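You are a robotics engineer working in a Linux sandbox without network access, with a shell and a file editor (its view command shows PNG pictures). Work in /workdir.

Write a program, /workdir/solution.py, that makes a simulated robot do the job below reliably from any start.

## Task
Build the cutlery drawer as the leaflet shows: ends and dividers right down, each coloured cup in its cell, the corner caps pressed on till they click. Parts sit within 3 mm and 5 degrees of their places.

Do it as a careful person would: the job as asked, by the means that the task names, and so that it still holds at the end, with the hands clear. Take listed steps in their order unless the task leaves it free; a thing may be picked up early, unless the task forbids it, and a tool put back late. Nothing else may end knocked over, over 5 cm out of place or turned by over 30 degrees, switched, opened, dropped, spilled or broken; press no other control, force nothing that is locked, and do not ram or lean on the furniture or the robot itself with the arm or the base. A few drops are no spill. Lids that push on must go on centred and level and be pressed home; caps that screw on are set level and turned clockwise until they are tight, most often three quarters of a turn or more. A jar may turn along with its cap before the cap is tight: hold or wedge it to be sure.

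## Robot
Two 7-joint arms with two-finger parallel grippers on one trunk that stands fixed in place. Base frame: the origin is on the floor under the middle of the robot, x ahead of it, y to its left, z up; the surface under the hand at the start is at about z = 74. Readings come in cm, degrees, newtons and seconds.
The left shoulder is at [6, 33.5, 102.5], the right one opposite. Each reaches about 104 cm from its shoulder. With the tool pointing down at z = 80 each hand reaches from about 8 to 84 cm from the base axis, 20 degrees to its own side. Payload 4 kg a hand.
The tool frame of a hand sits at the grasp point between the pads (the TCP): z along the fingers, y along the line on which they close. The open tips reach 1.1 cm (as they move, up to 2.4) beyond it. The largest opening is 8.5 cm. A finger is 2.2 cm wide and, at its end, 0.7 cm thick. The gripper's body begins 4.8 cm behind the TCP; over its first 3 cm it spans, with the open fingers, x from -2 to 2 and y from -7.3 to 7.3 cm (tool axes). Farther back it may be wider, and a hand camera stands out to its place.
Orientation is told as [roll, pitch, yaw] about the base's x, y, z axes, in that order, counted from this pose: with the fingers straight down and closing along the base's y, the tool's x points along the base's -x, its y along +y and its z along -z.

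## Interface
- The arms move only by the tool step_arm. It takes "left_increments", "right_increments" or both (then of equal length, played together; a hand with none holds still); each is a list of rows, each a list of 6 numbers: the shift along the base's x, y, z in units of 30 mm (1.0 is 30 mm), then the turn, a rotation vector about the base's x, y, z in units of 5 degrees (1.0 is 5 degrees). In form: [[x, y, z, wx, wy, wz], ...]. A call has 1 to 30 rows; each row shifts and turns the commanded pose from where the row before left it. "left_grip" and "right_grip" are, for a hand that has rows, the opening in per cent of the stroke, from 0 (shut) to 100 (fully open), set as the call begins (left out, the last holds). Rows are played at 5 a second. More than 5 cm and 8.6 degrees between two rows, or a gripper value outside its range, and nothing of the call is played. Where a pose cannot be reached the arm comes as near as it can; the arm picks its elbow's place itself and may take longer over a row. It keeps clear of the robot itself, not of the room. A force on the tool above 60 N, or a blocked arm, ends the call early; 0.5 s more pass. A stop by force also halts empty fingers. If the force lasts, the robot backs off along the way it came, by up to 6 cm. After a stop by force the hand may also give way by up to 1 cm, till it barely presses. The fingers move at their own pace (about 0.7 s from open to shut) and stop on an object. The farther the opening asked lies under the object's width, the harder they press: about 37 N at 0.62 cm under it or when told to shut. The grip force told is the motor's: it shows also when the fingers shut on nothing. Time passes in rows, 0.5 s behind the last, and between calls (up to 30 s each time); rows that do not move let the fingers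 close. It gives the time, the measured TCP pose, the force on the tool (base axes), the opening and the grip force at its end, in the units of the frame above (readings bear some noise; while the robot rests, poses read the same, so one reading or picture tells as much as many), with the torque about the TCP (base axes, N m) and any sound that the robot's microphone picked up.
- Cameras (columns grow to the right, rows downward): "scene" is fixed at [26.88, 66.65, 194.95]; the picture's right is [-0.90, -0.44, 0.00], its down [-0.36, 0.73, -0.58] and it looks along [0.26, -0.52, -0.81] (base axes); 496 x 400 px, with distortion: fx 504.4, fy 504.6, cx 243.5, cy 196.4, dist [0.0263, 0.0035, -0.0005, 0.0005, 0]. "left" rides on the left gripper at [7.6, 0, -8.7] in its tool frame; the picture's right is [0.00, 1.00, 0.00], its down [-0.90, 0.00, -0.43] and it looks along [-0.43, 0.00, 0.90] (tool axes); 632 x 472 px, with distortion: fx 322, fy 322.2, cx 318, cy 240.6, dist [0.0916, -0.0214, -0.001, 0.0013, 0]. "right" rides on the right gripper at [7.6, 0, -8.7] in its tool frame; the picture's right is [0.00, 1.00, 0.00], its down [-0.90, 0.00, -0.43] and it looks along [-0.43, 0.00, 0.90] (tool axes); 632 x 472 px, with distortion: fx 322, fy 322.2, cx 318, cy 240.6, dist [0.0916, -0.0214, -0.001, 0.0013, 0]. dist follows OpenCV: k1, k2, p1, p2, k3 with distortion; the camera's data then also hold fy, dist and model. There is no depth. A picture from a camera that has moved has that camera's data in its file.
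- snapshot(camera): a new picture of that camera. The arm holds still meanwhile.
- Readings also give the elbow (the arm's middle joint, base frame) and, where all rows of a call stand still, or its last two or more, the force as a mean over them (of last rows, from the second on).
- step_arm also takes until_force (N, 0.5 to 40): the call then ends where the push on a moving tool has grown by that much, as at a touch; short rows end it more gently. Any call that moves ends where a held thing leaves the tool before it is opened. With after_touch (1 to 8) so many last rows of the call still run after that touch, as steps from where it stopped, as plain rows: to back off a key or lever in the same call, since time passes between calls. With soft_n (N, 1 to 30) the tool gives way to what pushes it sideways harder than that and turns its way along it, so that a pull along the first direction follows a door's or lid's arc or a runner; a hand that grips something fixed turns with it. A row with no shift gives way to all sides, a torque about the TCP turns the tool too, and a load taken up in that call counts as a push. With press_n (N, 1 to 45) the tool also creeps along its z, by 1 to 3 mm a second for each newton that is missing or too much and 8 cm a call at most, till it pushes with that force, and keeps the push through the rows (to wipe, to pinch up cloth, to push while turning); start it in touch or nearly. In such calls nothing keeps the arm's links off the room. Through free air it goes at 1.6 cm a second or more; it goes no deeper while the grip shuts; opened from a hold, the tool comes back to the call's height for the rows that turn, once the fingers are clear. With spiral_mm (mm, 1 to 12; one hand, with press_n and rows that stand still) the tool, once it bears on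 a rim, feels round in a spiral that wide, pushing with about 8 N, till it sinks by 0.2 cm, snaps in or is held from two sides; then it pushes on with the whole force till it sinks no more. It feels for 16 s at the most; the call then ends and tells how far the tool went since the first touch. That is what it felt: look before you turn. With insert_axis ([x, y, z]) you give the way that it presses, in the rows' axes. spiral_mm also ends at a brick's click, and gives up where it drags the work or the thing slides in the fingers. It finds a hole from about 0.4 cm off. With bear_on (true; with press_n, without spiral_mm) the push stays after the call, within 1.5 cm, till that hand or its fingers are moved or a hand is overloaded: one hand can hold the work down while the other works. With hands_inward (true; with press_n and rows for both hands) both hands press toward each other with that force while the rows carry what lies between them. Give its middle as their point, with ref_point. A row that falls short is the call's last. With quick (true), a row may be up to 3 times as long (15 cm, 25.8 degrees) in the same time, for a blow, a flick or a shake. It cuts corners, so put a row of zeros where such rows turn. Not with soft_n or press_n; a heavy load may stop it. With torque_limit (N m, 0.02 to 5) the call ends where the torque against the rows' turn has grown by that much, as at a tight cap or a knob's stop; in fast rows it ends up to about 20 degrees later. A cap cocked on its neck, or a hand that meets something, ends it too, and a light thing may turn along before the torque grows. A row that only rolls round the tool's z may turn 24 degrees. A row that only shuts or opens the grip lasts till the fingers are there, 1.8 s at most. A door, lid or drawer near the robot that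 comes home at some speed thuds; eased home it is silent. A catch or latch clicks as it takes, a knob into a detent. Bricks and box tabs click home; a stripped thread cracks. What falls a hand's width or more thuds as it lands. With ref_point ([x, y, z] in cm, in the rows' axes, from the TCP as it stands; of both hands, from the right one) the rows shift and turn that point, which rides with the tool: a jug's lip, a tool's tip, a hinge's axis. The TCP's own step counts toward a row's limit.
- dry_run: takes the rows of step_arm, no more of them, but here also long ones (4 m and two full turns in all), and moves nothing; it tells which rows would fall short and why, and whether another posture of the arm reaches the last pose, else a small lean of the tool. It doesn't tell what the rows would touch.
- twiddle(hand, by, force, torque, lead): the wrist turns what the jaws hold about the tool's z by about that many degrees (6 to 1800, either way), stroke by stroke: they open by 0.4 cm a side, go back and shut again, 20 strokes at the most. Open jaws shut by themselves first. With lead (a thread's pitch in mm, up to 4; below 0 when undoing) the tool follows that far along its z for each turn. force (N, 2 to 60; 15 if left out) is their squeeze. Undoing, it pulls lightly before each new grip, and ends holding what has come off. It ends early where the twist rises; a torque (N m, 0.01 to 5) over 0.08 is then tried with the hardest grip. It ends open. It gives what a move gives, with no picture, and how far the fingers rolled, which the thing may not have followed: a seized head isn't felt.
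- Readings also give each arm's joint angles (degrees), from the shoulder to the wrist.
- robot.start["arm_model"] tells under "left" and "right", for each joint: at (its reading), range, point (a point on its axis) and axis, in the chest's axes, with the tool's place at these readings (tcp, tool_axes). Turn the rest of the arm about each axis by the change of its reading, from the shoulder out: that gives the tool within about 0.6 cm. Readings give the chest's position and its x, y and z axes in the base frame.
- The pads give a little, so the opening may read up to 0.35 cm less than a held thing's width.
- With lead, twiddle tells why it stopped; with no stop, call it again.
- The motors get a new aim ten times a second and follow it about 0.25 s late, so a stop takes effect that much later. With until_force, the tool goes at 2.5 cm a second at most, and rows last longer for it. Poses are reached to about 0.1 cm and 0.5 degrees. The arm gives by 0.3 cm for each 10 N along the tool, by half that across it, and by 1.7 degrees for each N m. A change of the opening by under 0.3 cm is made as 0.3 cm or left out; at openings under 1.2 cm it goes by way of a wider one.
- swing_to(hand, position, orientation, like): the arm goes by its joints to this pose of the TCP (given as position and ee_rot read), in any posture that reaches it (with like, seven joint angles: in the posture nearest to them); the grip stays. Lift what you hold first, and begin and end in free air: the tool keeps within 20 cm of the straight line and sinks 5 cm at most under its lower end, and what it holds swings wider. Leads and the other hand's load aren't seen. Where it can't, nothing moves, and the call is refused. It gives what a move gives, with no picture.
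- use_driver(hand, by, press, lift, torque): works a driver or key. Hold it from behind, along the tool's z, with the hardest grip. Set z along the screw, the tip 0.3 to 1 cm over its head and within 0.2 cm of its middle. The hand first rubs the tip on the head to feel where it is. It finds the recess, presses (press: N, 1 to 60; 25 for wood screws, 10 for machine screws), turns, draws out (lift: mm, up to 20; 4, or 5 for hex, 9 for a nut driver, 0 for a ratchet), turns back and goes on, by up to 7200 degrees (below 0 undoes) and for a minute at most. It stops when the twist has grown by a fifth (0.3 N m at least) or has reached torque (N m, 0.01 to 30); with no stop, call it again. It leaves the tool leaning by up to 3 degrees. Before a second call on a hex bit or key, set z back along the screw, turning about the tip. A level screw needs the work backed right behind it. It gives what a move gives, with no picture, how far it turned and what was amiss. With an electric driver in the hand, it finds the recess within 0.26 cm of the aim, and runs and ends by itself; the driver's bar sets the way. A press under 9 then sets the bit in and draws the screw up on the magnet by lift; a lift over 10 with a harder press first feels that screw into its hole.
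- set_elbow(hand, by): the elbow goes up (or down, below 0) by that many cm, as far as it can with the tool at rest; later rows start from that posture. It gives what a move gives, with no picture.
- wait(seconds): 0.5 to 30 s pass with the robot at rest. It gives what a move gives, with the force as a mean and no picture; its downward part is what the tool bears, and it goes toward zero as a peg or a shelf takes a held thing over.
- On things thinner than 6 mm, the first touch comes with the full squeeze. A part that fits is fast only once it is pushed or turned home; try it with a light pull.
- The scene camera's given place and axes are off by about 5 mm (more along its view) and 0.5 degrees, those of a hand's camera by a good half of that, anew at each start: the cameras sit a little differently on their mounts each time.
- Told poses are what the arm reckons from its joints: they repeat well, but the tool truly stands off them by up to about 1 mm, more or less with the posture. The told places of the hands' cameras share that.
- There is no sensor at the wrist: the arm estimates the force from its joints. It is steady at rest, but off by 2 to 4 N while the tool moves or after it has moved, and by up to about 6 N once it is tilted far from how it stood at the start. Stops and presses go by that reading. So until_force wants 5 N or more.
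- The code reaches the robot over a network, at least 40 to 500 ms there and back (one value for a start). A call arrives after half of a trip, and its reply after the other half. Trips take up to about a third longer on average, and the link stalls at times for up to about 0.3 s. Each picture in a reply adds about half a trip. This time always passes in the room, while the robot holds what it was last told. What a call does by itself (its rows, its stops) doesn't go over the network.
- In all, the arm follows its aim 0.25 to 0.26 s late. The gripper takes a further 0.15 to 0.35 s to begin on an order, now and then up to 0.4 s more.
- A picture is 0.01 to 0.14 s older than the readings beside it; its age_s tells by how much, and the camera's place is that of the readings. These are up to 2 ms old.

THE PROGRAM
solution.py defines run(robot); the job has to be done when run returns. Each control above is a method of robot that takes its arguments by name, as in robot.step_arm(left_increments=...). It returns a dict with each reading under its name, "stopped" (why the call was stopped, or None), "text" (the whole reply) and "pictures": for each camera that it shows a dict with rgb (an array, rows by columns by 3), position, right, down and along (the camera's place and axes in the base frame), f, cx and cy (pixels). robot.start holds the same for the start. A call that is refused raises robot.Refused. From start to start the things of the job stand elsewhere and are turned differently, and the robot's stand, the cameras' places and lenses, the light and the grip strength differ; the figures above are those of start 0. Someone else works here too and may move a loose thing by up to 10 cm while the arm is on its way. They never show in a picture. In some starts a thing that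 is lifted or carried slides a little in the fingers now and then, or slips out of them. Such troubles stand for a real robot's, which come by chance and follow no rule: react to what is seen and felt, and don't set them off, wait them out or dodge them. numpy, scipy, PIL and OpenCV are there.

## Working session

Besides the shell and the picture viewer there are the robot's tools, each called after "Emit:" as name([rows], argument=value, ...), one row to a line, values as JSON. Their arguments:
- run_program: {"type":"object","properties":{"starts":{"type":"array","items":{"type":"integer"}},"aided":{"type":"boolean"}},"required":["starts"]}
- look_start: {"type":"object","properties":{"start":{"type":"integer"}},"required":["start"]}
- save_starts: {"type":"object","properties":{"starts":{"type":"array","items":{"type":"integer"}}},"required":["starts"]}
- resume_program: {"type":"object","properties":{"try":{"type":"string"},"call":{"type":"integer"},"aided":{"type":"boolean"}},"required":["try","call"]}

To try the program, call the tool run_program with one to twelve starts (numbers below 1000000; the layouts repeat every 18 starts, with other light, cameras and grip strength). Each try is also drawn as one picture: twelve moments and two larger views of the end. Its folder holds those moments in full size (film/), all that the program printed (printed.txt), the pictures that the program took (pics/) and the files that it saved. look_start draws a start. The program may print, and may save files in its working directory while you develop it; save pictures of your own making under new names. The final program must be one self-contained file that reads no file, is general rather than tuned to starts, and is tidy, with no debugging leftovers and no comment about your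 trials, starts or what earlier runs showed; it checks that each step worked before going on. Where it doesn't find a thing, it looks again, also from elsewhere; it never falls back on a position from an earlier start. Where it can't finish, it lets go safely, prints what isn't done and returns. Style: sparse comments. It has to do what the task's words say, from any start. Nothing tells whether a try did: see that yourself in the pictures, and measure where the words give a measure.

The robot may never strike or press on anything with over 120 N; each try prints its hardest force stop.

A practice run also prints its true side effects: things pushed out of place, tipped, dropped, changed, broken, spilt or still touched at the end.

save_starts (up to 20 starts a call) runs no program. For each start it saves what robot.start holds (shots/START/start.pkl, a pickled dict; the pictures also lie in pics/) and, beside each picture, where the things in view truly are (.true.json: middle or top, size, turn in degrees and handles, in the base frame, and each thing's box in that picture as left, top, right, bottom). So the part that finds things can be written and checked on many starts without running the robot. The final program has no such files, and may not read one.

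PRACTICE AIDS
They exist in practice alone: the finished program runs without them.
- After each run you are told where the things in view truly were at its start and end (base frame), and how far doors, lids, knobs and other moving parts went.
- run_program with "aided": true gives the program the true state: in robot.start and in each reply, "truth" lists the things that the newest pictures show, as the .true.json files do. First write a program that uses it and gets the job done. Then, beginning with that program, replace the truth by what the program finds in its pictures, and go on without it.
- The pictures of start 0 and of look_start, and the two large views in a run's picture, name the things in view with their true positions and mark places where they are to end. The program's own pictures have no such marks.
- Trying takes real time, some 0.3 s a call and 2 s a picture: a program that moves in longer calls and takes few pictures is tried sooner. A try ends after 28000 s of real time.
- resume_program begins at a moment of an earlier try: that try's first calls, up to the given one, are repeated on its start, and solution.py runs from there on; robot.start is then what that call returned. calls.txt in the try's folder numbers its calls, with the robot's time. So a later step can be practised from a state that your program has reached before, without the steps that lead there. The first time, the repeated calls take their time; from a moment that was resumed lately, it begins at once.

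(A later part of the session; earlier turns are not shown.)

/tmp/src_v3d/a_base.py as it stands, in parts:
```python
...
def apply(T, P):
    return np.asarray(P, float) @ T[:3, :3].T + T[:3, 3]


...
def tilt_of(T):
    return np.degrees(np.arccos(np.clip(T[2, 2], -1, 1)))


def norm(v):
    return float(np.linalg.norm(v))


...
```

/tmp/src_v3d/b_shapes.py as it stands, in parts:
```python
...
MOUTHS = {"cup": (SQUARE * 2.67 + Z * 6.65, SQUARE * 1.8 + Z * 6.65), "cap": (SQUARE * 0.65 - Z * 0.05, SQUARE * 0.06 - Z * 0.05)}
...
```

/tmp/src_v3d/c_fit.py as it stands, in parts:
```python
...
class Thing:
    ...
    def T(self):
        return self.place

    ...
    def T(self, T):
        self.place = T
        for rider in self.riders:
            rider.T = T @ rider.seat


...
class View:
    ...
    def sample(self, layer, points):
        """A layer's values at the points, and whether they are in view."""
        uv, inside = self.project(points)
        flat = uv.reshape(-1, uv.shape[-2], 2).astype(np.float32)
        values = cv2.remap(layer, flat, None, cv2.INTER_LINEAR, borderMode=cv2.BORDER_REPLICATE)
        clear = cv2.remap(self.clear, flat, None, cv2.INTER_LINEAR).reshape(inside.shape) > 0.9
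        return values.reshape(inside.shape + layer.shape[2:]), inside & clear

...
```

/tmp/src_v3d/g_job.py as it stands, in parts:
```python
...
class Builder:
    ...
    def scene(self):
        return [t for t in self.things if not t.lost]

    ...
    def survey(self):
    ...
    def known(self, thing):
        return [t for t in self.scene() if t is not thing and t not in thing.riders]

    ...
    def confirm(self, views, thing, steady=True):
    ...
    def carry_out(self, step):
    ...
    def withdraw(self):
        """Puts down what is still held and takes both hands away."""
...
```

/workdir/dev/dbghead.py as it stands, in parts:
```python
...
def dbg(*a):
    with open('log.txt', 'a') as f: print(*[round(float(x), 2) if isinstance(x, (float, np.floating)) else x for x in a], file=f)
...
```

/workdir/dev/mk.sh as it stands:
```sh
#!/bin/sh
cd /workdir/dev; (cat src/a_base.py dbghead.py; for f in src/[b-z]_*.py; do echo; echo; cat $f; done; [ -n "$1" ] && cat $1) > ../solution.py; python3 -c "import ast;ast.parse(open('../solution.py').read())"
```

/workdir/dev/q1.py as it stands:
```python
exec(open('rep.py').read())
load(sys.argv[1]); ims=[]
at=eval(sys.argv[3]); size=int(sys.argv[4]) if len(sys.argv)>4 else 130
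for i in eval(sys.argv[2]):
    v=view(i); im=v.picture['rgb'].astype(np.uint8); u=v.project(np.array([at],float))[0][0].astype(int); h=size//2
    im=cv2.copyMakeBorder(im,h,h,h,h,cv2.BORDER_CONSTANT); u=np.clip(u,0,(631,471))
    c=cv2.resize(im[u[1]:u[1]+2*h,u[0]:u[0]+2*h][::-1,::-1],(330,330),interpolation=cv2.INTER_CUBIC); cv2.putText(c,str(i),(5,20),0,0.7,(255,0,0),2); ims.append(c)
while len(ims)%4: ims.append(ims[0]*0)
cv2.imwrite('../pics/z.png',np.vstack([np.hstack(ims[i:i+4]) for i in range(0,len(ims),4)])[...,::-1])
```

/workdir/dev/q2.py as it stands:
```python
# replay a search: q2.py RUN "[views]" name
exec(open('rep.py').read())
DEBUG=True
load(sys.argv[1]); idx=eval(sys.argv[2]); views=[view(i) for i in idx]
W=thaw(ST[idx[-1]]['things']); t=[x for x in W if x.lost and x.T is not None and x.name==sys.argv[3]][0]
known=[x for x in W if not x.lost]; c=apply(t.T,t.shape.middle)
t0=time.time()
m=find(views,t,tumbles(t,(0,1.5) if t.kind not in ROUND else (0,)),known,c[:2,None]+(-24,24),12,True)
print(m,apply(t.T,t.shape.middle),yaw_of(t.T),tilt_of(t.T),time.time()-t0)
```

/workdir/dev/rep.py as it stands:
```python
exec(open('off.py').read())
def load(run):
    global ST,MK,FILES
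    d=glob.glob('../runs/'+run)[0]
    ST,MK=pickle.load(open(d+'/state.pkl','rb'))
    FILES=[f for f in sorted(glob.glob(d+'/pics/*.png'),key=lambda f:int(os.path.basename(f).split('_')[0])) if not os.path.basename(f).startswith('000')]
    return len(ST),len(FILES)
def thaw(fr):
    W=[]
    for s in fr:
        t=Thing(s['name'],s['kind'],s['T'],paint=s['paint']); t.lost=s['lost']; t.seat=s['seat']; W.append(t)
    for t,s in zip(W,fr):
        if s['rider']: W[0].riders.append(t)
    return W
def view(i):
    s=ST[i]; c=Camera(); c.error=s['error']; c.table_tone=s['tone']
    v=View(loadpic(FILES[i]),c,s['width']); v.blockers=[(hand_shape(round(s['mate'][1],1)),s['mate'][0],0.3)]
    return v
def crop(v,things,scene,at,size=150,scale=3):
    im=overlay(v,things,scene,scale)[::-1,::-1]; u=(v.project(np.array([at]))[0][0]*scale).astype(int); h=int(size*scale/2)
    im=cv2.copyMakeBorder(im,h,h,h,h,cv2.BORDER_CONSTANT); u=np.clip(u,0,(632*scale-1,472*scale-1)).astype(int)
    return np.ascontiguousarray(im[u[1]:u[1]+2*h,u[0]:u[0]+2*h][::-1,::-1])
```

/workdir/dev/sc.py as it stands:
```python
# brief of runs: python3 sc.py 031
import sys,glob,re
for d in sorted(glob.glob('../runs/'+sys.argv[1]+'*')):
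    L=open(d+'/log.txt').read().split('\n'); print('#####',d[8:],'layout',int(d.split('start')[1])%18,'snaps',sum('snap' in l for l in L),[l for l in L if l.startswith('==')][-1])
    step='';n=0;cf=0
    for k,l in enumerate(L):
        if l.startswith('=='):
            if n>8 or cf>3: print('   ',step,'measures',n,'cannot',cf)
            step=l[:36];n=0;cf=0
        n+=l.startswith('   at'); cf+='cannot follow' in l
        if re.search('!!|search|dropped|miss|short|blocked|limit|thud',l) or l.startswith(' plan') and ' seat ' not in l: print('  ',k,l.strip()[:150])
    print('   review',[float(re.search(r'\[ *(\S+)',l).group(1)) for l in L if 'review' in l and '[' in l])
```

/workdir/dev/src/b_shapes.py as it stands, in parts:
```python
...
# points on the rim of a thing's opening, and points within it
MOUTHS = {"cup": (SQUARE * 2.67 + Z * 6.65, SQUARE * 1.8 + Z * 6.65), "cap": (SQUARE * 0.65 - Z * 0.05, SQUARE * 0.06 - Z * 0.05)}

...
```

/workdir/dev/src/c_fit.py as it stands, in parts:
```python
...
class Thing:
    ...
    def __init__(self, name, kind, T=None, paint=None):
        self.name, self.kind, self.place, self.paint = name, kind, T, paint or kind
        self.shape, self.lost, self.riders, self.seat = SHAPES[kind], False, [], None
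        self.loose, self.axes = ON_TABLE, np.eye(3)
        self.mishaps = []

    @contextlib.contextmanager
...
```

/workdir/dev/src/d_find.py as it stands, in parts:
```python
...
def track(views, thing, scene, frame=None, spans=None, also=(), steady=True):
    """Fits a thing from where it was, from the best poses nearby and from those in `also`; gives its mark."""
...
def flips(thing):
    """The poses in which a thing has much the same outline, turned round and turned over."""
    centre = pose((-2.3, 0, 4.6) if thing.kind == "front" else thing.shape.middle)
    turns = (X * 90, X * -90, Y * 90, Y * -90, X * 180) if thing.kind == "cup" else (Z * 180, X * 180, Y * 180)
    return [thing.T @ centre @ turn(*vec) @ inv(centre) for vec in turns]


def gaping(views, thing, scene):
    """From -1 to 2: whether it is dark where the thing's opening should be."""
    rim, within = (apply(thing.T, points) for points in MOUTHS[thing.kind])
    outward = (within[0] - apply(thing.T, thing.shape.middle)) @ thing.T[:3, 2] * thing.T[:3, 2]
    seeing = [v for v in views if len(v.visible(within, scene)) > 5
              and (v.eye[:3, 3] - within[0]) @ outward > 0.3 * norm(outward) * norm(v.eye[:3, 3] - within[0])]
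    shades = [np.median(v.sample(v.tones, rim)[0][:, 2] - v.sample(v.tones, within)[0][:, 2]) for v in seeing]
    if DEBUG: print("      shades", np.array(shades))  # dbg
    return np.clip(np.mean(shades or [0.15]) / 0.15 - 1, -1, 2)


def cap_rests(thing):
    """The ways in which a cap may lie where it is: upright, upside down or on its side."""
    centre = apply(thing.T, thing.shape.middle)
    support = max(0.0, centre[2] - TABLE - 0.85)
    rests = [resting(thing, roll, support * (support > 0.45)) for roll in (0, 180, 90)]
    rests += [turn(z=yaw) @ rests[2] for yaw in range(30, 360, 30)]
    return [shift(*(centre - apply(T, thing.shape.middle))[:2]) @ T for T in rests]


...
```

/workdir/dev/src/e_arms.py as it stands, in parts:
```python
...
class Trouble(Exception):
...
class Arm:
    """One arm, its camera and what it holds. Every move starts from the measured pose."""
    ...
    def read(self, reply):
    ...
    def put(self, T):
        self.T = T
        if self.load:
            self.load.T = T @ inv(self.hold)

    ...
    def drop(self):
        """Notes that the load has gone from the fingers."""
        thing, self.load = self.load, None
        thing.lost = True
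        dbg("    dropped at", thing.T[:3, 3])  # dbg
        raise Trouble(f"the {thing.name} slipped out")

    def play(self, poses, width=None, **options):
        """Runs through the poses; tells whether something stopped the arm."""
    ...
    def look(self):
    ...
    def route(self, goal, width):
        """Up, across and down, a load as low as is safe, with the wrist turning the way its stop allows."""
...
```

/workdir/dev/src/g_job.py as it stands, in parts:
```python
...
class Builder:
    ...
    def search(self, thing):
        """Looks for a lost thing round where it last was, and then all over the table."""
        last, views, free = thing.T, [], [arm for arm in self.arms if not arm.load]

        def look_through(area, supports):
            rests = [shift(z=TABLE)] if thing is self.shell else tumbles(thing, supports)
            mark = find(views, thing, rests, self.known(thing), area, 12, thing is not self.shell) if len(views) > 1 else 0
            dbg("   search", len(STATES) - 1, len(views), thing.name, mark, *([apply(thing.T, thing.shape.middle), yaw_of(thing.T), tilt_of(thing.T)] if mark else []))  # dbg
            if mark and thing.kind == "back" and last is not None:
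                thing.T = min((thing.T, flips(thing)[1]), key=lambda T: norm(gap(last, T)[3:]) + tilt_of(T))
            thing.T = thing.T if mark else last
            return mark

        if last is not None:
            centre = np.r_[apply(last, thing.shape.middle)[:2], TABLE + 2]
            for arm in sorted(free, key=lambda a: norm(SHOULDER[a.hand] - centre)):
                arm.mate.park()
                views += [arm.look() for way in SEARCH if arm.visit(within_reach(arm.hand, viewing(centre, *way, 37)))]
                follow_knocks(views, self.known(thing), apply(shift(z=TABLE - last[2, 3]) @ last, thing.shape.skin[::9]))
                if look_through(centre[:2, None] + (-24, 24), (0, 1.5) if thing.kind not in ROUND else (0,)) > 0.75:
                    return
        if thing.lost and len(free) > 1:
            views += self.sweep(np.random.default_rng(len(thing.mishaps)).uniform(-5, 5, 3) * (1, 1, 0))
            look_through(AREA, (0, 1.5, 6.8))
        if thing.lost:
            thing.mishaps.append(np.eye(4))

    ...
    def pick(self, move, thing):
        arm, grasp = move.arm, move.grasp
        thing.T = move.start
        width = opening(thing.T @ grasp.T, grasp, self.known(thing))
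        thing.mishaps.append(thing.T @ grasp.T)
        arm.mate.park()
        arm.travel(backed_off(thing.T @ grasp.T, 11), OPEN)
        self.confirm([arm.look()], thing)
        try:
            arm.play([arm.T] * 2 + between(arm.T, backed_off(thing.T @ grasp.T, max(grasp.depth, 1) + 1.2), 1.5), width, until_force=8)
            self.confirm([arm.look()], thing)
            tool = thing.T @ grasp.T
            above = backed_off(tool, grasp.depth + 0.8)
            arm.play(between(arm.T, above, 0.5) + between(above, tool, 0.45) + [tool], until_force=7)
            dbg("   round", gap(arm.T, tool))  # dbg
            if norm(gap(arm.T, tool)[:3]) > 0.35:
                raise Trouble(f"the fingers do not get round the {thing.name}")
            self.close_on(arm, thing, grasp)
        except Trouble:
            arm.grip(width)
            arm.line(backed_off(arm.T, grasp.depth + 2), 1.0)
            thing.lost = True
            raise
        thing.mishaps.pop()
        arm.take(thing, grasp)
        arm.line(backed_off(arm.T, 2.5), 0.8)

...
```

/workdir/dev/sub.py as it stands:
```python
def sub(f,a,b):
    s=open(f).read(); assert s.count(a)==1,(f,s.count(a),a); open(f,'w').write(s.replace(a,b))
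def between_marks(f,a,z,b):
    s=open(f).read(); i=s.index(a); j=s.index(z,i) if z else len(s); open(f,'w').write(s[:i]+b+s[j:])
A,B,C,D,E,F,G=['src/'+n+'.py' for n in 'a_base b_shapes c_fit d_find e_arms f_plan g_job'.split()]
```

```bash
cd /workdir/dev; sed -i "s/'!!|search|dropped|miss|short|blocked|limit|thud'/'!!|search|dropped|miss| short \\\\[|blocked|limit|thud|unwound|Traceback'/" sc.py; python3 sc.py 037
```

```text
##### 037_start36 layout 0 snaps 4 == 12 a corner cap clock 1145.0 cpu 247
   19 plan the back 6.09 right table 1.2 [ 72. -40.  74.]
   176 plan the yellow cup 4.73 left table 5.6 [56. 24. 74.]
   review [184.67, 276.05, 85.0, 94.71, 272.88, 234.9, 25.64, 53.06, 76.68, 49.36, 33.6, 32.26, 19.75]
##### 037_start37 layout 1 snaps 4 == 15 a corner cap clock 1269.6 cpu 307
   19 plan the back 4.85 right table 1.2 [ 52. -24.  74.]
    == 0 the back clock 52.1 cpu 41 measures 5 cannot 39
   88 !! the front is not where it was
   90 search 34 5 front 0.88 [71.63 31.83 78.57] -102.77 0.04
   305 dropped at [69.83 22.79 85.76]
   306 !! the corner cap slipped out
   308 search 173 5 corner cap 0.86 [64.49 33.65 75.06] -20.96 90.0
   336 plan a corner cap 6.48 left table 2.1 [64.   32.   75.05]
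   342 search 191 5 corner cap 0.8 [63.53 32.01 75.04] -81.73 90.0
   348 !! the grip on the corner cap failed
   350 search 198 5 corner cap 0.83 [64.19 32.75 75.02] -101.73 90.0
   351 plan a corner cap 5.11 left table 2.1 [68. 32. 74.]
   362 search 205 5 corner cap 0.85 [68.21 31.88 74.64] -8.27 0.0
   review [109.73, 242.8, 60.15, 118.22, 266.79, 256.02, 36.74, 83.88, 44.54, 43.98, 27.3, 15.45, 21.11]
##### 037_start39 layout 3 snaps 4 == 12 a corner cap clock 1130.8 cpu 260
   review [87.42, 186.0, 112.16, 104.88, 237.75, 242.03, 48.52, 90.58, 33.06, 26.08, 18.98, 10.44, 19.68]
##### 037_start40 layout 4 snaps 4 == 12 a corner cap clock 1053.0 cpu 271
    == 3 a cross divider clock 300.2 cpu measures 9 cannot 0
   review [82.95, 215.5, 120.78, 100.69, 227.23, 246.52, 24.26, 61.08, 41.52, 33.08, 23.7, 16.71, 28.52]
##### 037_start43 layout 7 snaps 4 == 12 a corner cap clock 1010.9 cpu 255
    == 4 a long divider clock 348.1 cpu  measures 7 cannot 4
   review [69.08, 325.03, 57.49, 96.72, 263.92, 265.17, 20.72, 64.97, 35.52, 22.76, 15.84, 37.2, 27.82]
##### 037_start44 layout 8 snaps 4 == 15 a corner cap clock 1398.0 cpu 306
   187 !! the red cup has slid too far in the fingers
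   189 plan the red cup 4.8 left table 5.6 [52. 28. 74.]
    == 11 a corner cap clock 904.0 cpu 2 measures 2 cannot 14
   276 left 1043.8 stopped in row 9 (left hand): the held thing left the tool; the commanded pose is now the measured one thud [-0.4 -1.7 -0.9] 1.29
   277 dropped at [ 43.22 -22.51  84.69]
   278 !! the corner cap slipped out
   280 search 177 6 corner cap 0.92 [ 43.65 -35.34  74.7 ] 14.32 180.0
   304 plan a corner cap 9.43 left table 2.1 [48.   28.   75.05]
   311 search 195 5 corner cap 0.82 [47.44 27.63 75.02] 77.17 90.0
   312 plan a corner cap 5.42 left table 2.1 [64. 28. 74.]
   319 search 202 5 corner cap 0.95 [63.92 28.33 74.68] -2.56 180.0
   320 plan a corner cap 8.4 left table 2.1 [60.   36.   75.05]
   326 dropped at [62.28 32.33 77.74]
   327 !! the corner cap slipped out
   329 search 209 5 corner cap 0.79 [58.41 30.54 75.01] -135.86 90.0
   330 plan a corner cap 5.13 left table 2.1 [64. 28. 74.]
   337 search 216 5 corner cap 0.96 [64.13 28.3  74.68] 1.15 180.0
   338 plan a corner cap 8.56 left table 2.1 [52.   36.   75.05]
   345 search 223 5 corner cap 0.84 [52.05 35.75 75.03] -3.95 90.0
   346 plan a corner cap 4.73 right table 2.1 [52. 36. 74.]
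   353 search 230 5 corner cap 0.87 [51.95 35.79 74.65] 2.16 0.0
   review [75.37, 286.4, 41.43, 106.16, 281.09, 243.08, 61.5, 65.6, 15.22, 34.77, 13.27, 38.72, 32.2]
/workdir/dev/sc.py:11: SyntaxWarning: invalid escape sequence '\['
  if re.search('!!|search|dropped|miss| short \[|blocked|limit|thud|unwound|Traceback',l) or l.startswith(' plan') and ' seat ' not in l: print('  ',k,l.strip()[:150])
```

```bash
cd /workdir/dev; sed -i 's/re.search(.!!|search|dropped|miss| short \\\[/re.search(r'"'"'!!|search|dropped|miss| short \\[/' sc.py; python3 q2.py 037_start44 "range(191,196)" "corner cap" | tail -32; python3 q1.py 037_start44 "[191,192,193,194,195,196,197]" "(47.44,27.63,75)" 50; cp ../pics/z.png ../pics/z1.png;  python3 q1.py 037_start44 "[205,206,207,208,209,210,211]" "(58.41,30.54,75)" 50; python3 - <<'E'
import cv2,numpy as np
a=cv2.imread('/workdir/pics/z1.png');b=cv2.imread('/workdir/pics/z.png')
cv2.imwrite('/workdir/pics/z.png',np.vstack([a,b]))
E
sed -n 178,192p ../runs/037_start44/log.txt; sed -n 304,353p ../runs/037_start44/log.txt | cut -c1-150
```

```text
      [25.136 28.442 74.68 ] [149.93 164.74   0.17  -0.17   0.15]
      shades [-0.006  0.008  0.012]
      [25.101 30.936 74.55 ] [ 59.35 141.     0.    -0.52   0.  ]
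      shades []
      [47.463 27.65  74.667] [-4.96  0.    0.61  0.04  0.61]
      shades [-0.168 -0.183 -0.326  0.022 -0.055]
      [47.646 27.59  74.726] [  0.43 180.     0.52   0.1    0.44]
      shades [0.03  0.085]
      [47.615 27.558 75.005] [-10.48  90.     0.63   0.11   0.57]
      shades [0.097 0.052]
      [47.469 27.637 75.035] [23.65 90.    0.57  0.14  0.52]
      shades [0.155]
      [47.442 27.626 75.02 ] [77.17 90.    0.82  0.12  0.82]
      shades []
      [47.432 27.629 75.026] [81.31 90.    0.79  0.13  0.79]
      shades [0.049]
      [47.662 27.659 75.039] [121.2   90.     0.56   0.14   0.5 ]
      shades [-0.027  0.147]
      [47.648 27.62  75.007] [163.35  90.     0.61   0.11   0.56]
      shades [-0.073  0.067]
      [47.573 27.636 75.016] [178.34  90.     0.6    0.12   0.51]
      shades [-0.101 -0.022]
      [47.497 27.64  75.023] [-162.48   90.      0.59    0.12    0.5 ]
      shades []
      [47.464 27.624 75.018] [-104.69   90.      0.82    0.12    0.82]
      shades []
      [47.452 27.624 75.022] [-98.56  90.     0.81   0.12   0.81]
      shades []
      [47.493 27.623 75.037] [-55.34  90.     0.57   0.14   0.57]
      shades [-0.074  0.049]
      [47.461 27.596 75.032] [-29.06  90.     0.56   0.13   0.48]
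0.8186684119014909 [47.442 27.626 75.02 ] 77.16663409968474 89.99978291445493 9.397355556488037
   inspect yellow cup 0.89 0.02 0.06 [ 0.   -0.05  0.01 -0.08  0.13  0.2 ]
== 8 the red cup clock 688.0 cpu 179
 plan the red cup 0.52 left seat 5.6 [ 50.2  -22.79  77.  ]
   seen 132 red cup [50.13 44.77 73.98] 116.16 0.92
   seen 133 red cup [50.12 44.77 73.99] 116.63 0.92
   round [-0.04  0.12  0.05 -0.24  0.21  0.24]
   gripped 5.62 5.6
   seen 135 shell [57.18 -7.89 74.09] -92.13 0.88
   in hand 0.89 [-0.02 -0.3   0.78 -3.94  0.33 -0.13] [ 0.07  0.08  0.07  0.06 -0.03  0.01] [57.18 -7.88 74.09]
   at 7.58 7.15 0.37 [-0.03  0.36 -7.36  3.97 -0.71 -0.1 ]
!! the red cup has slid too far in the fingers
== 9 the red cup clock 727.0 cpu 187
 plan the red cup 4.8 left table 5.6 [52. 28. 74.]
    left 746.5 stopped in row 10 (left hand): force  [-0.7  1.   0.4] 5.59
   down [ 0.03 -0.04  0.13  0.08 -0.17  0.27]
== 14 a corner cap clock 1197.9 cpu 275
 plan a corner cap 9.43 left table 2.1 [48.   28.   75.05]
   seen 189 corner cap [ 43.66 -35.19  75.32] -15.68 0.89
   seen 190 corner cap [ 43.64 -35.24  75.32] -15.68 0.81
   round [-0.06  0.02 -0.05  0.39  0.1  -0.32]
   gripped 2.07 2.1
    left 1240.0 stopped in row 10 (left hand): force  [-0.9 -1.8  0.5] 2.07
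   down [ 0.03 -0.06  0.01 -0.07 -0.39  0.3 ]
   search 195 5 corner cap 0.82 [47.44 27.63 75.02] 77.17 90.0
 plan a corner cap 5.42 left table 2.1 [64. 28. 74.]
   seen 196 corner cap [46.88 27.66 75.02] -1.99 0.72
   seen 197 corner cap [46.97 27.65 75.02] -7.71 0.69
   round [ 0.   -0.01 -0.02 -0.04 -0.2   0.03]
   gripped 2.04 2.1
    left 1325.3 stopped in row 8 (left hand): force  [-2.  -0.8 -1.3] 2.04
   down [ 0.04  0.05  0.42 -0.1  -0.07 -0.13]
   search 202 5 corner cap 0.95 [63.92 28.33 74.68] -2.56 180.0
 plan a corner cap 8.4 left table 2.1 [60.   36.   75.05]
   seen 203 corner cap [63.96 28.37 75.3 ] -92.56 0.7
   seen 204 corner cap [63.95 28.38 75.3 ] -92.56 0.83
   round [ 0.02  0.1  -0.06 -0.1  -0.07  0.12]
   gripped 1.96 2.1
    left 1398.0 stopped in row 25 (left hand): the held thing left the tool; the commanded pose is now the measured one  [ 0.9  0.  -3.6] 1.29
    dropped at [62.28 32.33 77.74]
!! the corner cap slipped out
== 15 a corner cap clock 1398.0 cpu 306
   search 209 5 corner cap 0.79 [58.41 30.54 75.01] -135.86 90.0
 plan a corner cap 5.13 left table 2.1 [64. 28. 74.]
   seen 210 corner cap [58.8  30.17 75.01] 136.14 0.7
   seen 211 corner cap [58.76 30.22 75.02] 139.31 0.67
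   round [ 0.02  0.08 -0.05  0.31  0.4  -0.02]
   gripped 2.04 2.1
    left 1478.2 stopped in row 8 (left hand): force  [-2.  -0.3 -0.1] 2.04
   down [ 0.07  0.05  0.42  0.2  -0.28 -0.12]
   search 216 5 corner cap 0.96 [64.13 28.3  74.68] 1.15 180.0
 plan a corner cap 8.56 left table 2.1 [52.   36.   75.05]
   seen 217 corner cap [64.18 28.35 75.3 ] -88.85 0.62
   seen 218 corner cap [64.15 28.35 75.3 ] -88.85 0.83
   round [ 0.    0.1  -0.02  0.2   0.28  0.47]
   gripped 1.96 2.1
    left 1561.2 stopped in row 10 (left hand): force  [-1.5  0.7 -1.2] 1.96
   down [ 0.1   0.06  0.15 -0.3  -0.14  0.04]
   search 223 5 corner cap 0.84 [52.05 35.75 75.03] -3.95 90.0
 plan a corner cap 4.73 right table 2.1 [52. 36. 74.]
   seen 224 corner cap [52.14 36.25 75.03] -83.75 0.8
   seen 225 corner cap [52.11 36.22 75.03] -83.6 0.59
   round [-0.05 -0.03  0.03 -0.1   0.07 -0.22]
   gripped 2.07 2.1
    right 1656.8 stopped in row 10 (right hand): force  [ 1.7 -1.1  0. ] 2.07
   down [-0.    0.06  0.43  0.4  -0.07 -0.17]
```

View /workdir/pics/z.png

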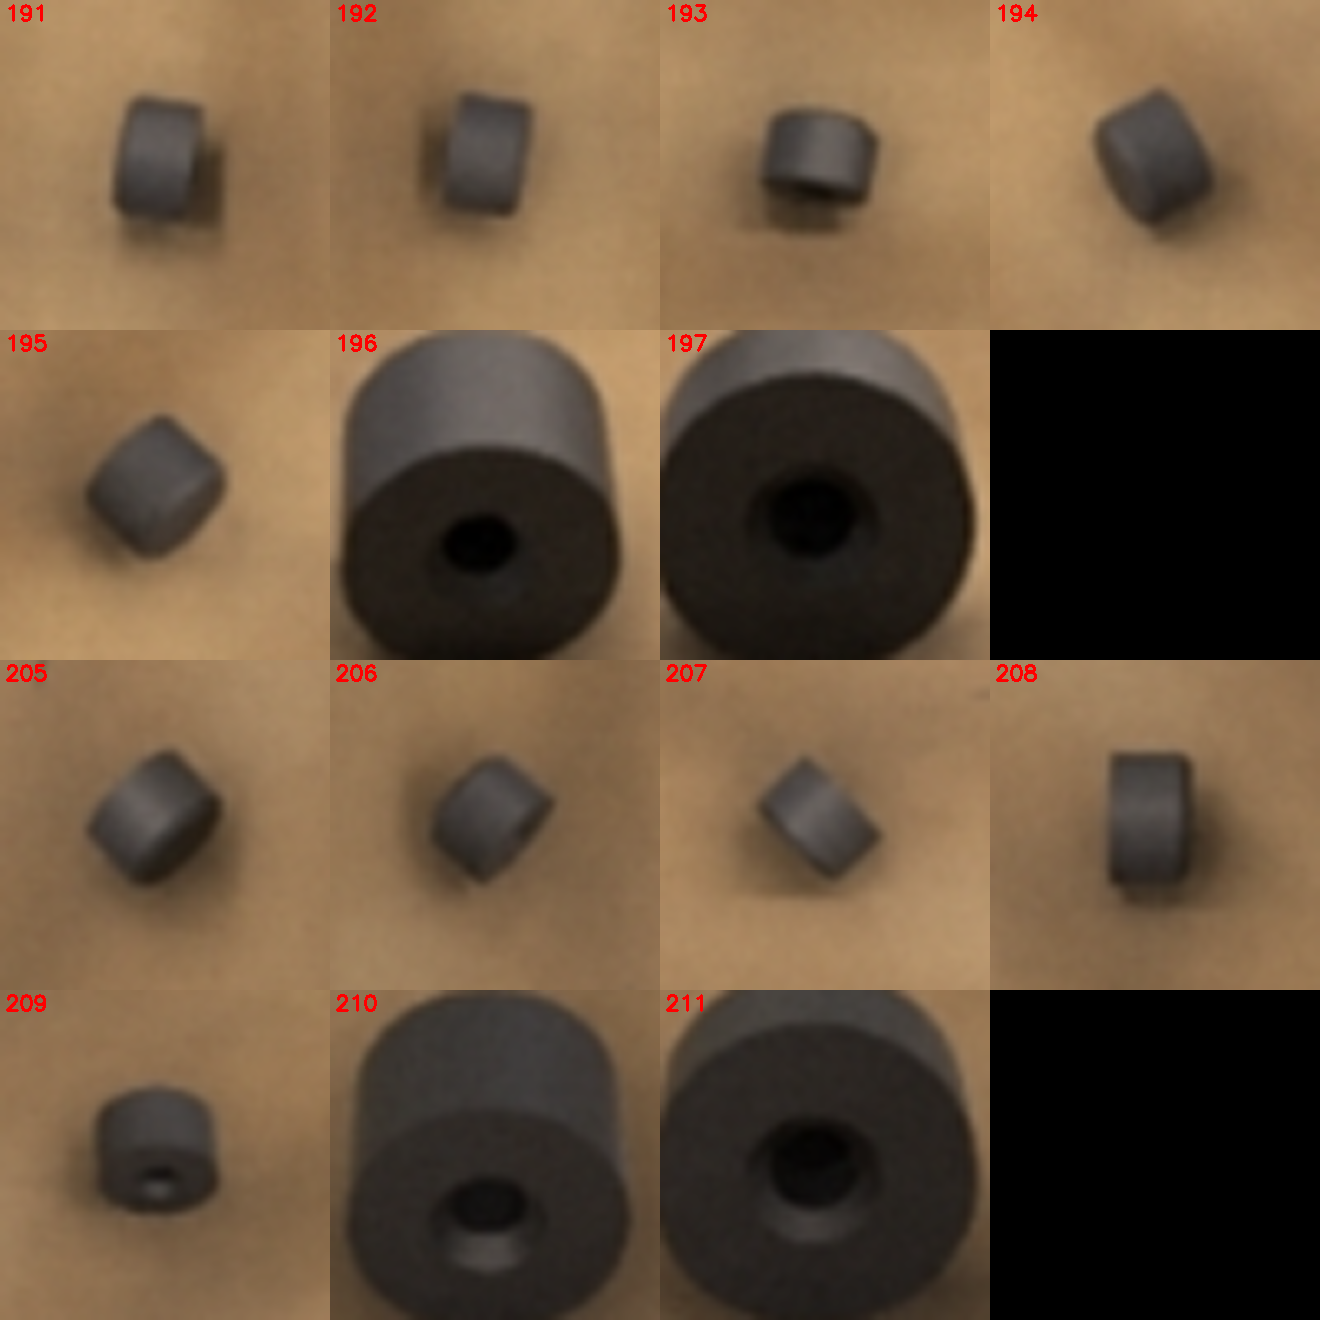

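```bash
cd /workdir/dev; cat > e11.py <<'E'
exec(open('sub.py').read())
sub(B,"SQUARE * 0.06 - Z * 0.05","SQUARE * (0.12, 0.18, 0) - Z * 0.05")
sub(D,"    shades = [np.median(v.sample(v.tones, rim)[0][:, 2] - v.sample(v.tones, within)[0][:, 2]) for v in seeing]\n",
"    shades = [np.median(v.sample(v.tones, rim)[0][:, 2]) - np.percentile(v.sample(v.tones, within)[0][:, 2], 20) for v in seeing]\n")
sub(D,'''def cap_rests(thing):''','''def turned_over(views, thing, scene):
    """Turns a cup or cap end for end if its opening shows at the other end; tells whether it did."""
    poses = thing.T, flips(thing)[-1]
    here, there = [gaping(views, thing, scene) for thing.T in poses]
    thing.T = poses[int(there > here + 0.7)]
    return thing.T is poses[1]


def cap_rests(thing):''')
sub(G,'''        self.confirm([arm.look()], thing)
        try:
''','''        self.confirm([arm.look()], thing)
        if thing.strayed and thing.kind in MOUTHS and turned_over([arm.last_view], thing, self.scene()):
            raise Trouble(f"the {thing.name} lies the other way round")
        try:
''')
sub(C,"        self.mishaps = []\n","        self.mishaps, self.strayed = [], False\n")
sub(G,'''        last, views, free = thing.T, [], [arm for arm in self.arms if not arm.load]
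''','''        last, views, free = thing.T, [], [arm for arm in self.arms if not arm.load]
        thing.strayed = True
''')
E
python3 e11.py; ./mk.sh; cat > q4.py <<'E'
# gaping at first pick looks
exec(open('rep.py').read())
import re
for d in sorted(glob.glob('../runs/03[1-7]_*')):
    if not os.path.exists(d+'/log.txt') or 'start74' in d and '036' in d: continue
    load(d[8:]); L=open(d+'/log.txt').read().split('\n'); out=[]
    for a,l in zip(L,L[1:]):
        m=re.match(r'   seen (\d+) (.*cap|.*cup) ',l)
        if m and not a.startswith('   seen'):
            i=int(m.group(1)); v=view(i); W=[t for t in thaw(ST[i]['things']) if t.T is not None and not t.lost]
            t=min((t for t in W if t.name==m.group(2) and t.seat is None),key=lambda t:norm(t.T[:3,3]-apply(v.tool,Z*11)))
            mk=track([v],t,W); tl=tilt_of(t.T)
            g=[gaping([v],t,W) for t.T in (t.T,flips(t)[-1])]
            if mk>0.5 and (tl>5 or g[1]>g[0]-0.3): out.append((i,t.name,round(tl),np.round(g,1).tolist()))
    print(d[8:],out,flush=True)
E
python3 q4.py; for r in "range(191,196)" "range(205,210)" "range(219,224)"; do python3 q2.py 037_start44 "$r" "corner cap" | tail -1; done
```

```text
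031_start54 [(140, 'corner cap', 0, [0.0, 0.0]), (151, 'corner cap', 0, [0.0, 0.0]), (159, 'corner cap', 0, [0.0, 0.0]), (166, 'corner cap', 0, [0.0, 0.0]), (177, 'corner cap', 0, [0.0, 0.0])]
031_start55 [(172, 'corner cap', 0, [0.0, 0.0]), (183, 'corner cap', 0, [0.0, 0.0]), (194, 'corner cap', 0, [0.0, 0.0]), (207, 'corner cap', 0, [0.0, 0.0])]
031_start56 [(157, 'corner cap', 0, [0.0, 0.0]), (165, 'corner cap', 0, [0.0, 0.0]), (176, 'corner cap', 0, [0.0, 0.0]), (187, 'corner cap', 0, [0.0, 0.0])]
031_start57 [(134, 'corner cap', 0, [0.0, 0.0]), (145, 'corner cap', 0, [0.0, 0.0]), (156, 'corner cap', 0, [0.0, 0.0]), (164, 'corner cap', 0, [0.0, 0.0]), (175, 'corner cap', 0, [0.0, 0.0])]
031_start58 [(144, 'corner cap', 0, [0.0, 0.0]), (155, 'corner cap', 0, [0.0, 0.0]), (156, 'corner cap', 0, [0.0, 0.0]), (162, 'corner cap', 0, [0.0, 0.0]), (173, 'corner cap', 0, [0.0, 0.0]), (184, 'corner cap', 0, [0.0, 0.0])]
031_start59 [(196, 'corner cap', 0, [0.0, 0.0]), (207, 'corner cap', 0, [0.0, 0.0]), (218, 'corner cap', 0, [0.0, 0.0]), (229, 'corner cap', 0, [0.0, 0.0])]
032_start60 [(145, 'corner cap', 0, [0.0, 0.0]), (156, 'corner cap', 0, [0.0, 0.0]), (167, 'corner cap', 0, [0.0, 0.0]), (178, 'corner cap', 0, [0.0, 0.0])]
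032_start61 [(134, 'corner cap', 0, [0.0, 0.0]), (145, 'corner cap', 0, [0.0, 0.0]), (156, 'corner cap', 0, [0.0, 0.0]), (167, 'corner cap', 0, [0.0, 0.0])]
032_start62 [(134, 'corner cap', 0, [0.0, 0.0]), (145, 'corner cap', 0, [0.0, 0.0]), (156, 'corner cap', 0, [0.0, 0.0]), (167, 'corner cap', 0, [0.0, 0.0])]
032_start63 [(150, 'corner cap', 0, [0.0, 0.0]), (161, 'corner cap', 0, [0.0, 0.0]), (172, 'corner cap', 0, [0.0, 0.0]), (183, 'corner cap', 0, [0.0, 0.0])]
032_start64 [(146, 'corner cap', 0, [0.0, 0.0]), (157, 'corner cap', 0, [0.0, 0.0]), (168, 'corner cap', 0, [0.0, 0.0]), (179, 'corner cap', 0, [0.0, 0.0])]
032_start65 [(138, 'corner cap', 0, [0.0, 0.0]), (146, 'corner cap', 0, [0.0, 0.0]), (154, 'corner cap', 0, [0.0, 0.0]), (165, 'corner cap', 0, [0.0, 0.0])]
033_start66 [(133, 'red cup', 91, [0.0, 0.0]), (140, 'red cup', 92, [2.0, 0.0]), (152, 'corner cap', 0, [0.0, 0.0]), (160, 'corner cap', 0, [0.0, 0.0]), (171, 'corner cap', 0, [0.0, 0.0]), (178, 'corner cap', 0, [0.0, 0.0]), (189, 'corner cap', 0, [0.0, 0.0]), (200, 'corner cap', 180, [0.0, 0.0]), (207, 'corner cap', 90, [0.0, 0.0]), (214, 'corner cap', 0, [0.0, 0.0])]
033_start67 [(138, 'corner cap', 0, [0.0, 0.0]), (146, 'corner cap', 0, [0.0, 0.0]), (157, 'corner cap', 0, [0.0, 0.0]), (168, 'corner cap', 0, [0.0, 0.0])]
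033_start68 [(140, 'corner cap', 0, [0.0, 0.0]), (151, 'corner cap', 0, [0.0, 0.0]), (162, 'corner cap', 0, [0.0, 0.0]), (173, 'corner cap', 0, [0.0, 0.0])]
033_start69 [(144, 'corner cap', 0, [0.0, 0.0]), (155, 'corner cap', 0, [0.0, 0.0]), (166, 'corner cap', 0, [0.0, 0.0]), (177, 'corner cap', 0, [0.0, 0.0])]
033_start70 [(148, 'corner cap', 0, [0.0, 0.0]), (159, 'corner cap', 0, [0.0, 0.0]), (170, 'corner cap', 0, [0.0, 0.0]), (181, 'corner cap', 0, [0.0, 0.0])]
033_start71 [(185, 'red cup', 177, [0.0, 2.0]), (192, 'red cup', 88, [2.0, 0.0]), (212, 'corner cap', 0, [0.0, 0.0]), (220, 'corner cap', 0, [0.0, 0.0]), (231, 'corner cap', 0, [0.0, 0.0]), (239, 'corner cap', 0, [0.0, 0.0]), (250, 'corner cap', 180, [0.0, 0.0]), (257, 'corner cap', 90, [0.0, 0.0]), (264, 'corner cap', 90, [0.0, 0.0]), (271, 'corner cap', 90, [0.0, 0.0]), (276, 'corner cap', 0, [0.0, 0.0])]
034_start68 [(138, 'corner cap', 0, [0.0, 0.0]), (149, 'corner cap', 0, [0.0, 0.0]), (160, 'corner cap', 0, [0.0, 0.0]), (171, 'corner cap', 0, [0.0, 0.0])]
034_start72 [(142, 'corner cap', 0, [0.0, 0.0]), (153, 'corner cap', 0, [0.0, 0.0]), (164, 'corner cap', 0, [0.0, 0.0]), (175, 'corner cap', 0, [0.0, 0.0])]
034_start73 [(140, 'corner cap', 0, [0.0, 0.0]), (151, 'corner cap', 0, [0.0, 0.0]), (162, 'corner cap', 0, [0.0, 0.0]), (173, 'corner cap', 0, [0.0, 0.0])]
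034_start74 [(128, 'yellow cup', 180, [0.0, 2.0]), (135, 'yellow cup', 90, [0.0, 0.0]), (166, 'corner cap', 0, [0.0, 0.0]), (177, 'corner cap', 0, [0.0, 0.0]), (188, 'corner cap', 0, [0.0, 0.0]), (199, 'corner cap', 0, [0.0, 0.0])]
034_start75 [(151, 'corner cap', 0, [0.0, 0.0]), (162, 'corner cap', 0, [0.0, 0.0]), (173, 'corner cap', 0, [0.0, 0.0]), (184, 'corner cap', 0, [0.0, 0.0])]
034_start76 [(134, 'corner cap', 0, [0.0, 0.0]), (145, 'corner cap', 0, [0.0, 0.0]), (156, 'corner cap', 0, [0.0, 0.0]), (167, 'corner cap', 0, [0.0, 0.0])]
037_start36 [(146, 'corner cap', 0, [0.0, 0.0]), (157, 'corner cap', 0, [0.0, 0.0]), (168, 'corner cap', 0, [0.0, 0.0]), (179, 'corner cap', 0, [0.0, 0.0])]
037_start37 [(145, 'corner cap', 0, [0.0, 0.0]), (156, 'corner cap', 0, [0.0, 0.0]), (167, 'corner cap', 0, [0.0, 0.0]), (174, 'corner cap', 0, [0.0, 0.0]), (185, 'corner cap', 90, [0.0, 0.0]), (192, 'corner cap', 90, [0.0, 0.0]), (199, 'corner cap', 90, [0.0, 0.0]), (206, 'corner cap', 0, [0.0, 0.0])]
037_start39 [(136, 'corner cap', 0, [0.0, 0.0]), (151, 'corner cap', 0, [0.0, 0.0]), (162, 'corner cap', 0, [0.0, 0.0]), (173, 'corner cap', 0, [0.0, 0.0])]
037_start40 [(144, 'corner cap', 0, [0.0, 0.0]), (155, 'corner cap', 0, [0.0, 0.0]), (167, 'corner cap', 0, [0.0, 0.0]), (178, 'corner cap', 0, [0.0, 0.0])]
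037_start43 [(136, 'corner cap', 0, [0.0, 0.0]), (147, 'corner cap', 0, [0.0, 0.0]), (158, 'corner cap', 0, [0.0, 0.0]), (169, 'corner cap', 0, [0.0, 0.0])]
037_start44 [(148, 'corner cap', 0, [0.0, 0.0]), (159, 'corner cap', 0, [0.0, 0.0]), (170, 'corner cap', 0, [0.0, 0.0]), (178, 'corner cap', 0, [0.0, 0.0]), (189, 'corner cap', 180, [0.0, 0.0]), (196, 'corner cap', 90, [0.0, 0.0]), (203, 'corner cap', 180, [0.0, 0.0]), (210, 'corner cap', 90, [0.0, 0.0]), (217, 'corner cap', 180, [0.0, 0.0]), (224, 'corner cap', 90, [0.0, 0.0]), (231, 'corner cap', 0, [0.0, 0.0])]
0.8186684119014909 [47.442 27.626 75.02 ] 77.16663409968474 89.99978291445493 8.836199760437012
0.8273349721972465 [58.386 30.552 75.031] 47.86171246156292 90.000378395102 8.857074737548828
0.8354646011170878 [52.05  35.748 75.027] -3.950260376159164 89.99796701651849 9.155842304229736
```

```bash
cd /workdir/dev; python3 - <<'E'
exec(open('sub.py').read())
sub(G,"turned_over([arm.last_view], thing, self.scene())","turned_over([arm.last_view], thing, self.known(thing))")
sub('q4.py',"gaping([v],t,W)","gaping([v],t,[w for w in W if w is not t])")
sub('q4.py',"g[1]>g[0]-0.3","g[1]>g[0]-0.5")
sub('q4.py',"print(d[8:],out,flush=True)","out and print(d[8:],out,flush=True)")
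E
./mk.sh; python3 q4.py
```

```text
033_start66 [(133, 'red cup', 91, [0.0, 0.0]), (140, 'red cup', 92, [2.0, 0.0]), (200, 'corner cap', 180, [2.0, 0.0]), (207, 'corner cap', 90, [0.0, -1.0])]
033_start68 [(173, 'corner cap', 0, [0.0, 0.0])]
033_start71 [(185, 'red cup', 177, [0.0, 2.0]), (192, 'red cup', 88, [2.0, 0.0]), (250, 'corner cap', 180, [2.0, 0.0]), (257, 'corner cap', 90, [0.0, 0.0]), (264, 'corner cap', 90, [0.0, 0.0]), (271, 'corner cap', 90, [0.0, -1.0])]
034_start74 [(128, 'yellow cup', 180, [0.0, 2.0]), (135, 'yellow cup', 90, [0.0, 0.0])]
037_start37 [(185, 'corner cap', 90, [-0.0, 0.0]), (192, 'corner cap', 90, [0.0, 0.0]), (199, 'corner cap', 90, [0.0, -0.8])]
037_start44 [(189, 'corner cap', 180, [2.0, 0.0]), (196, 'corner cap', 90, [0.0, 2.0]), (203, 'corner cap', 180, [2.0, 0.0]), (210, 'corner cap', 90, [0.0, 1.5]), (217, 'corner cap', 180, [2.0, 0.0]), (224, 'corner cap', 90, [0.0, 0.0])]
```

```bash
cd /workdir/dev; cat > tail_inj.py <<'E'


def run(robot):
    import traceback
    b = Builder(robot); b.survey()
    rng = np.random.default_rng(int(abs(b.shell.T[0, 3]) * 1000))
    real_travel, todo = Arm.travel, []

    def travel(self, goal, width=None):
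        if self.load and todo and todo[-1] == self.load.paint:
            todo.pop()
            path = self.route(goal, self.width)
            if path and len(path) > 8:
                n = int(rng.integers(3, len(path) - 2))
                self.play(path[:n - 2]); thing = self.load; self.load = None
                self.play(path[n - 2:n + 2], self.width + 0.7)
                self.load = thing; self.put(self.T); dbg('    injected', n, len(path)); self.drop()
        real_travel(self, goal, width)

    Arm.travel = travel
    for step in b.steps[:6]:
        todo[:] = [step.paint]
        try:
            ok = b.carry_out(step)
        except Exception:
            ok = False; dbg(traceback.format_exc())
        print(step.name, ok)
        if not ok: b.withdraw()
    b.withdraw()
E
./mk.sh tail_inj.py
```

```text
(no output)
```

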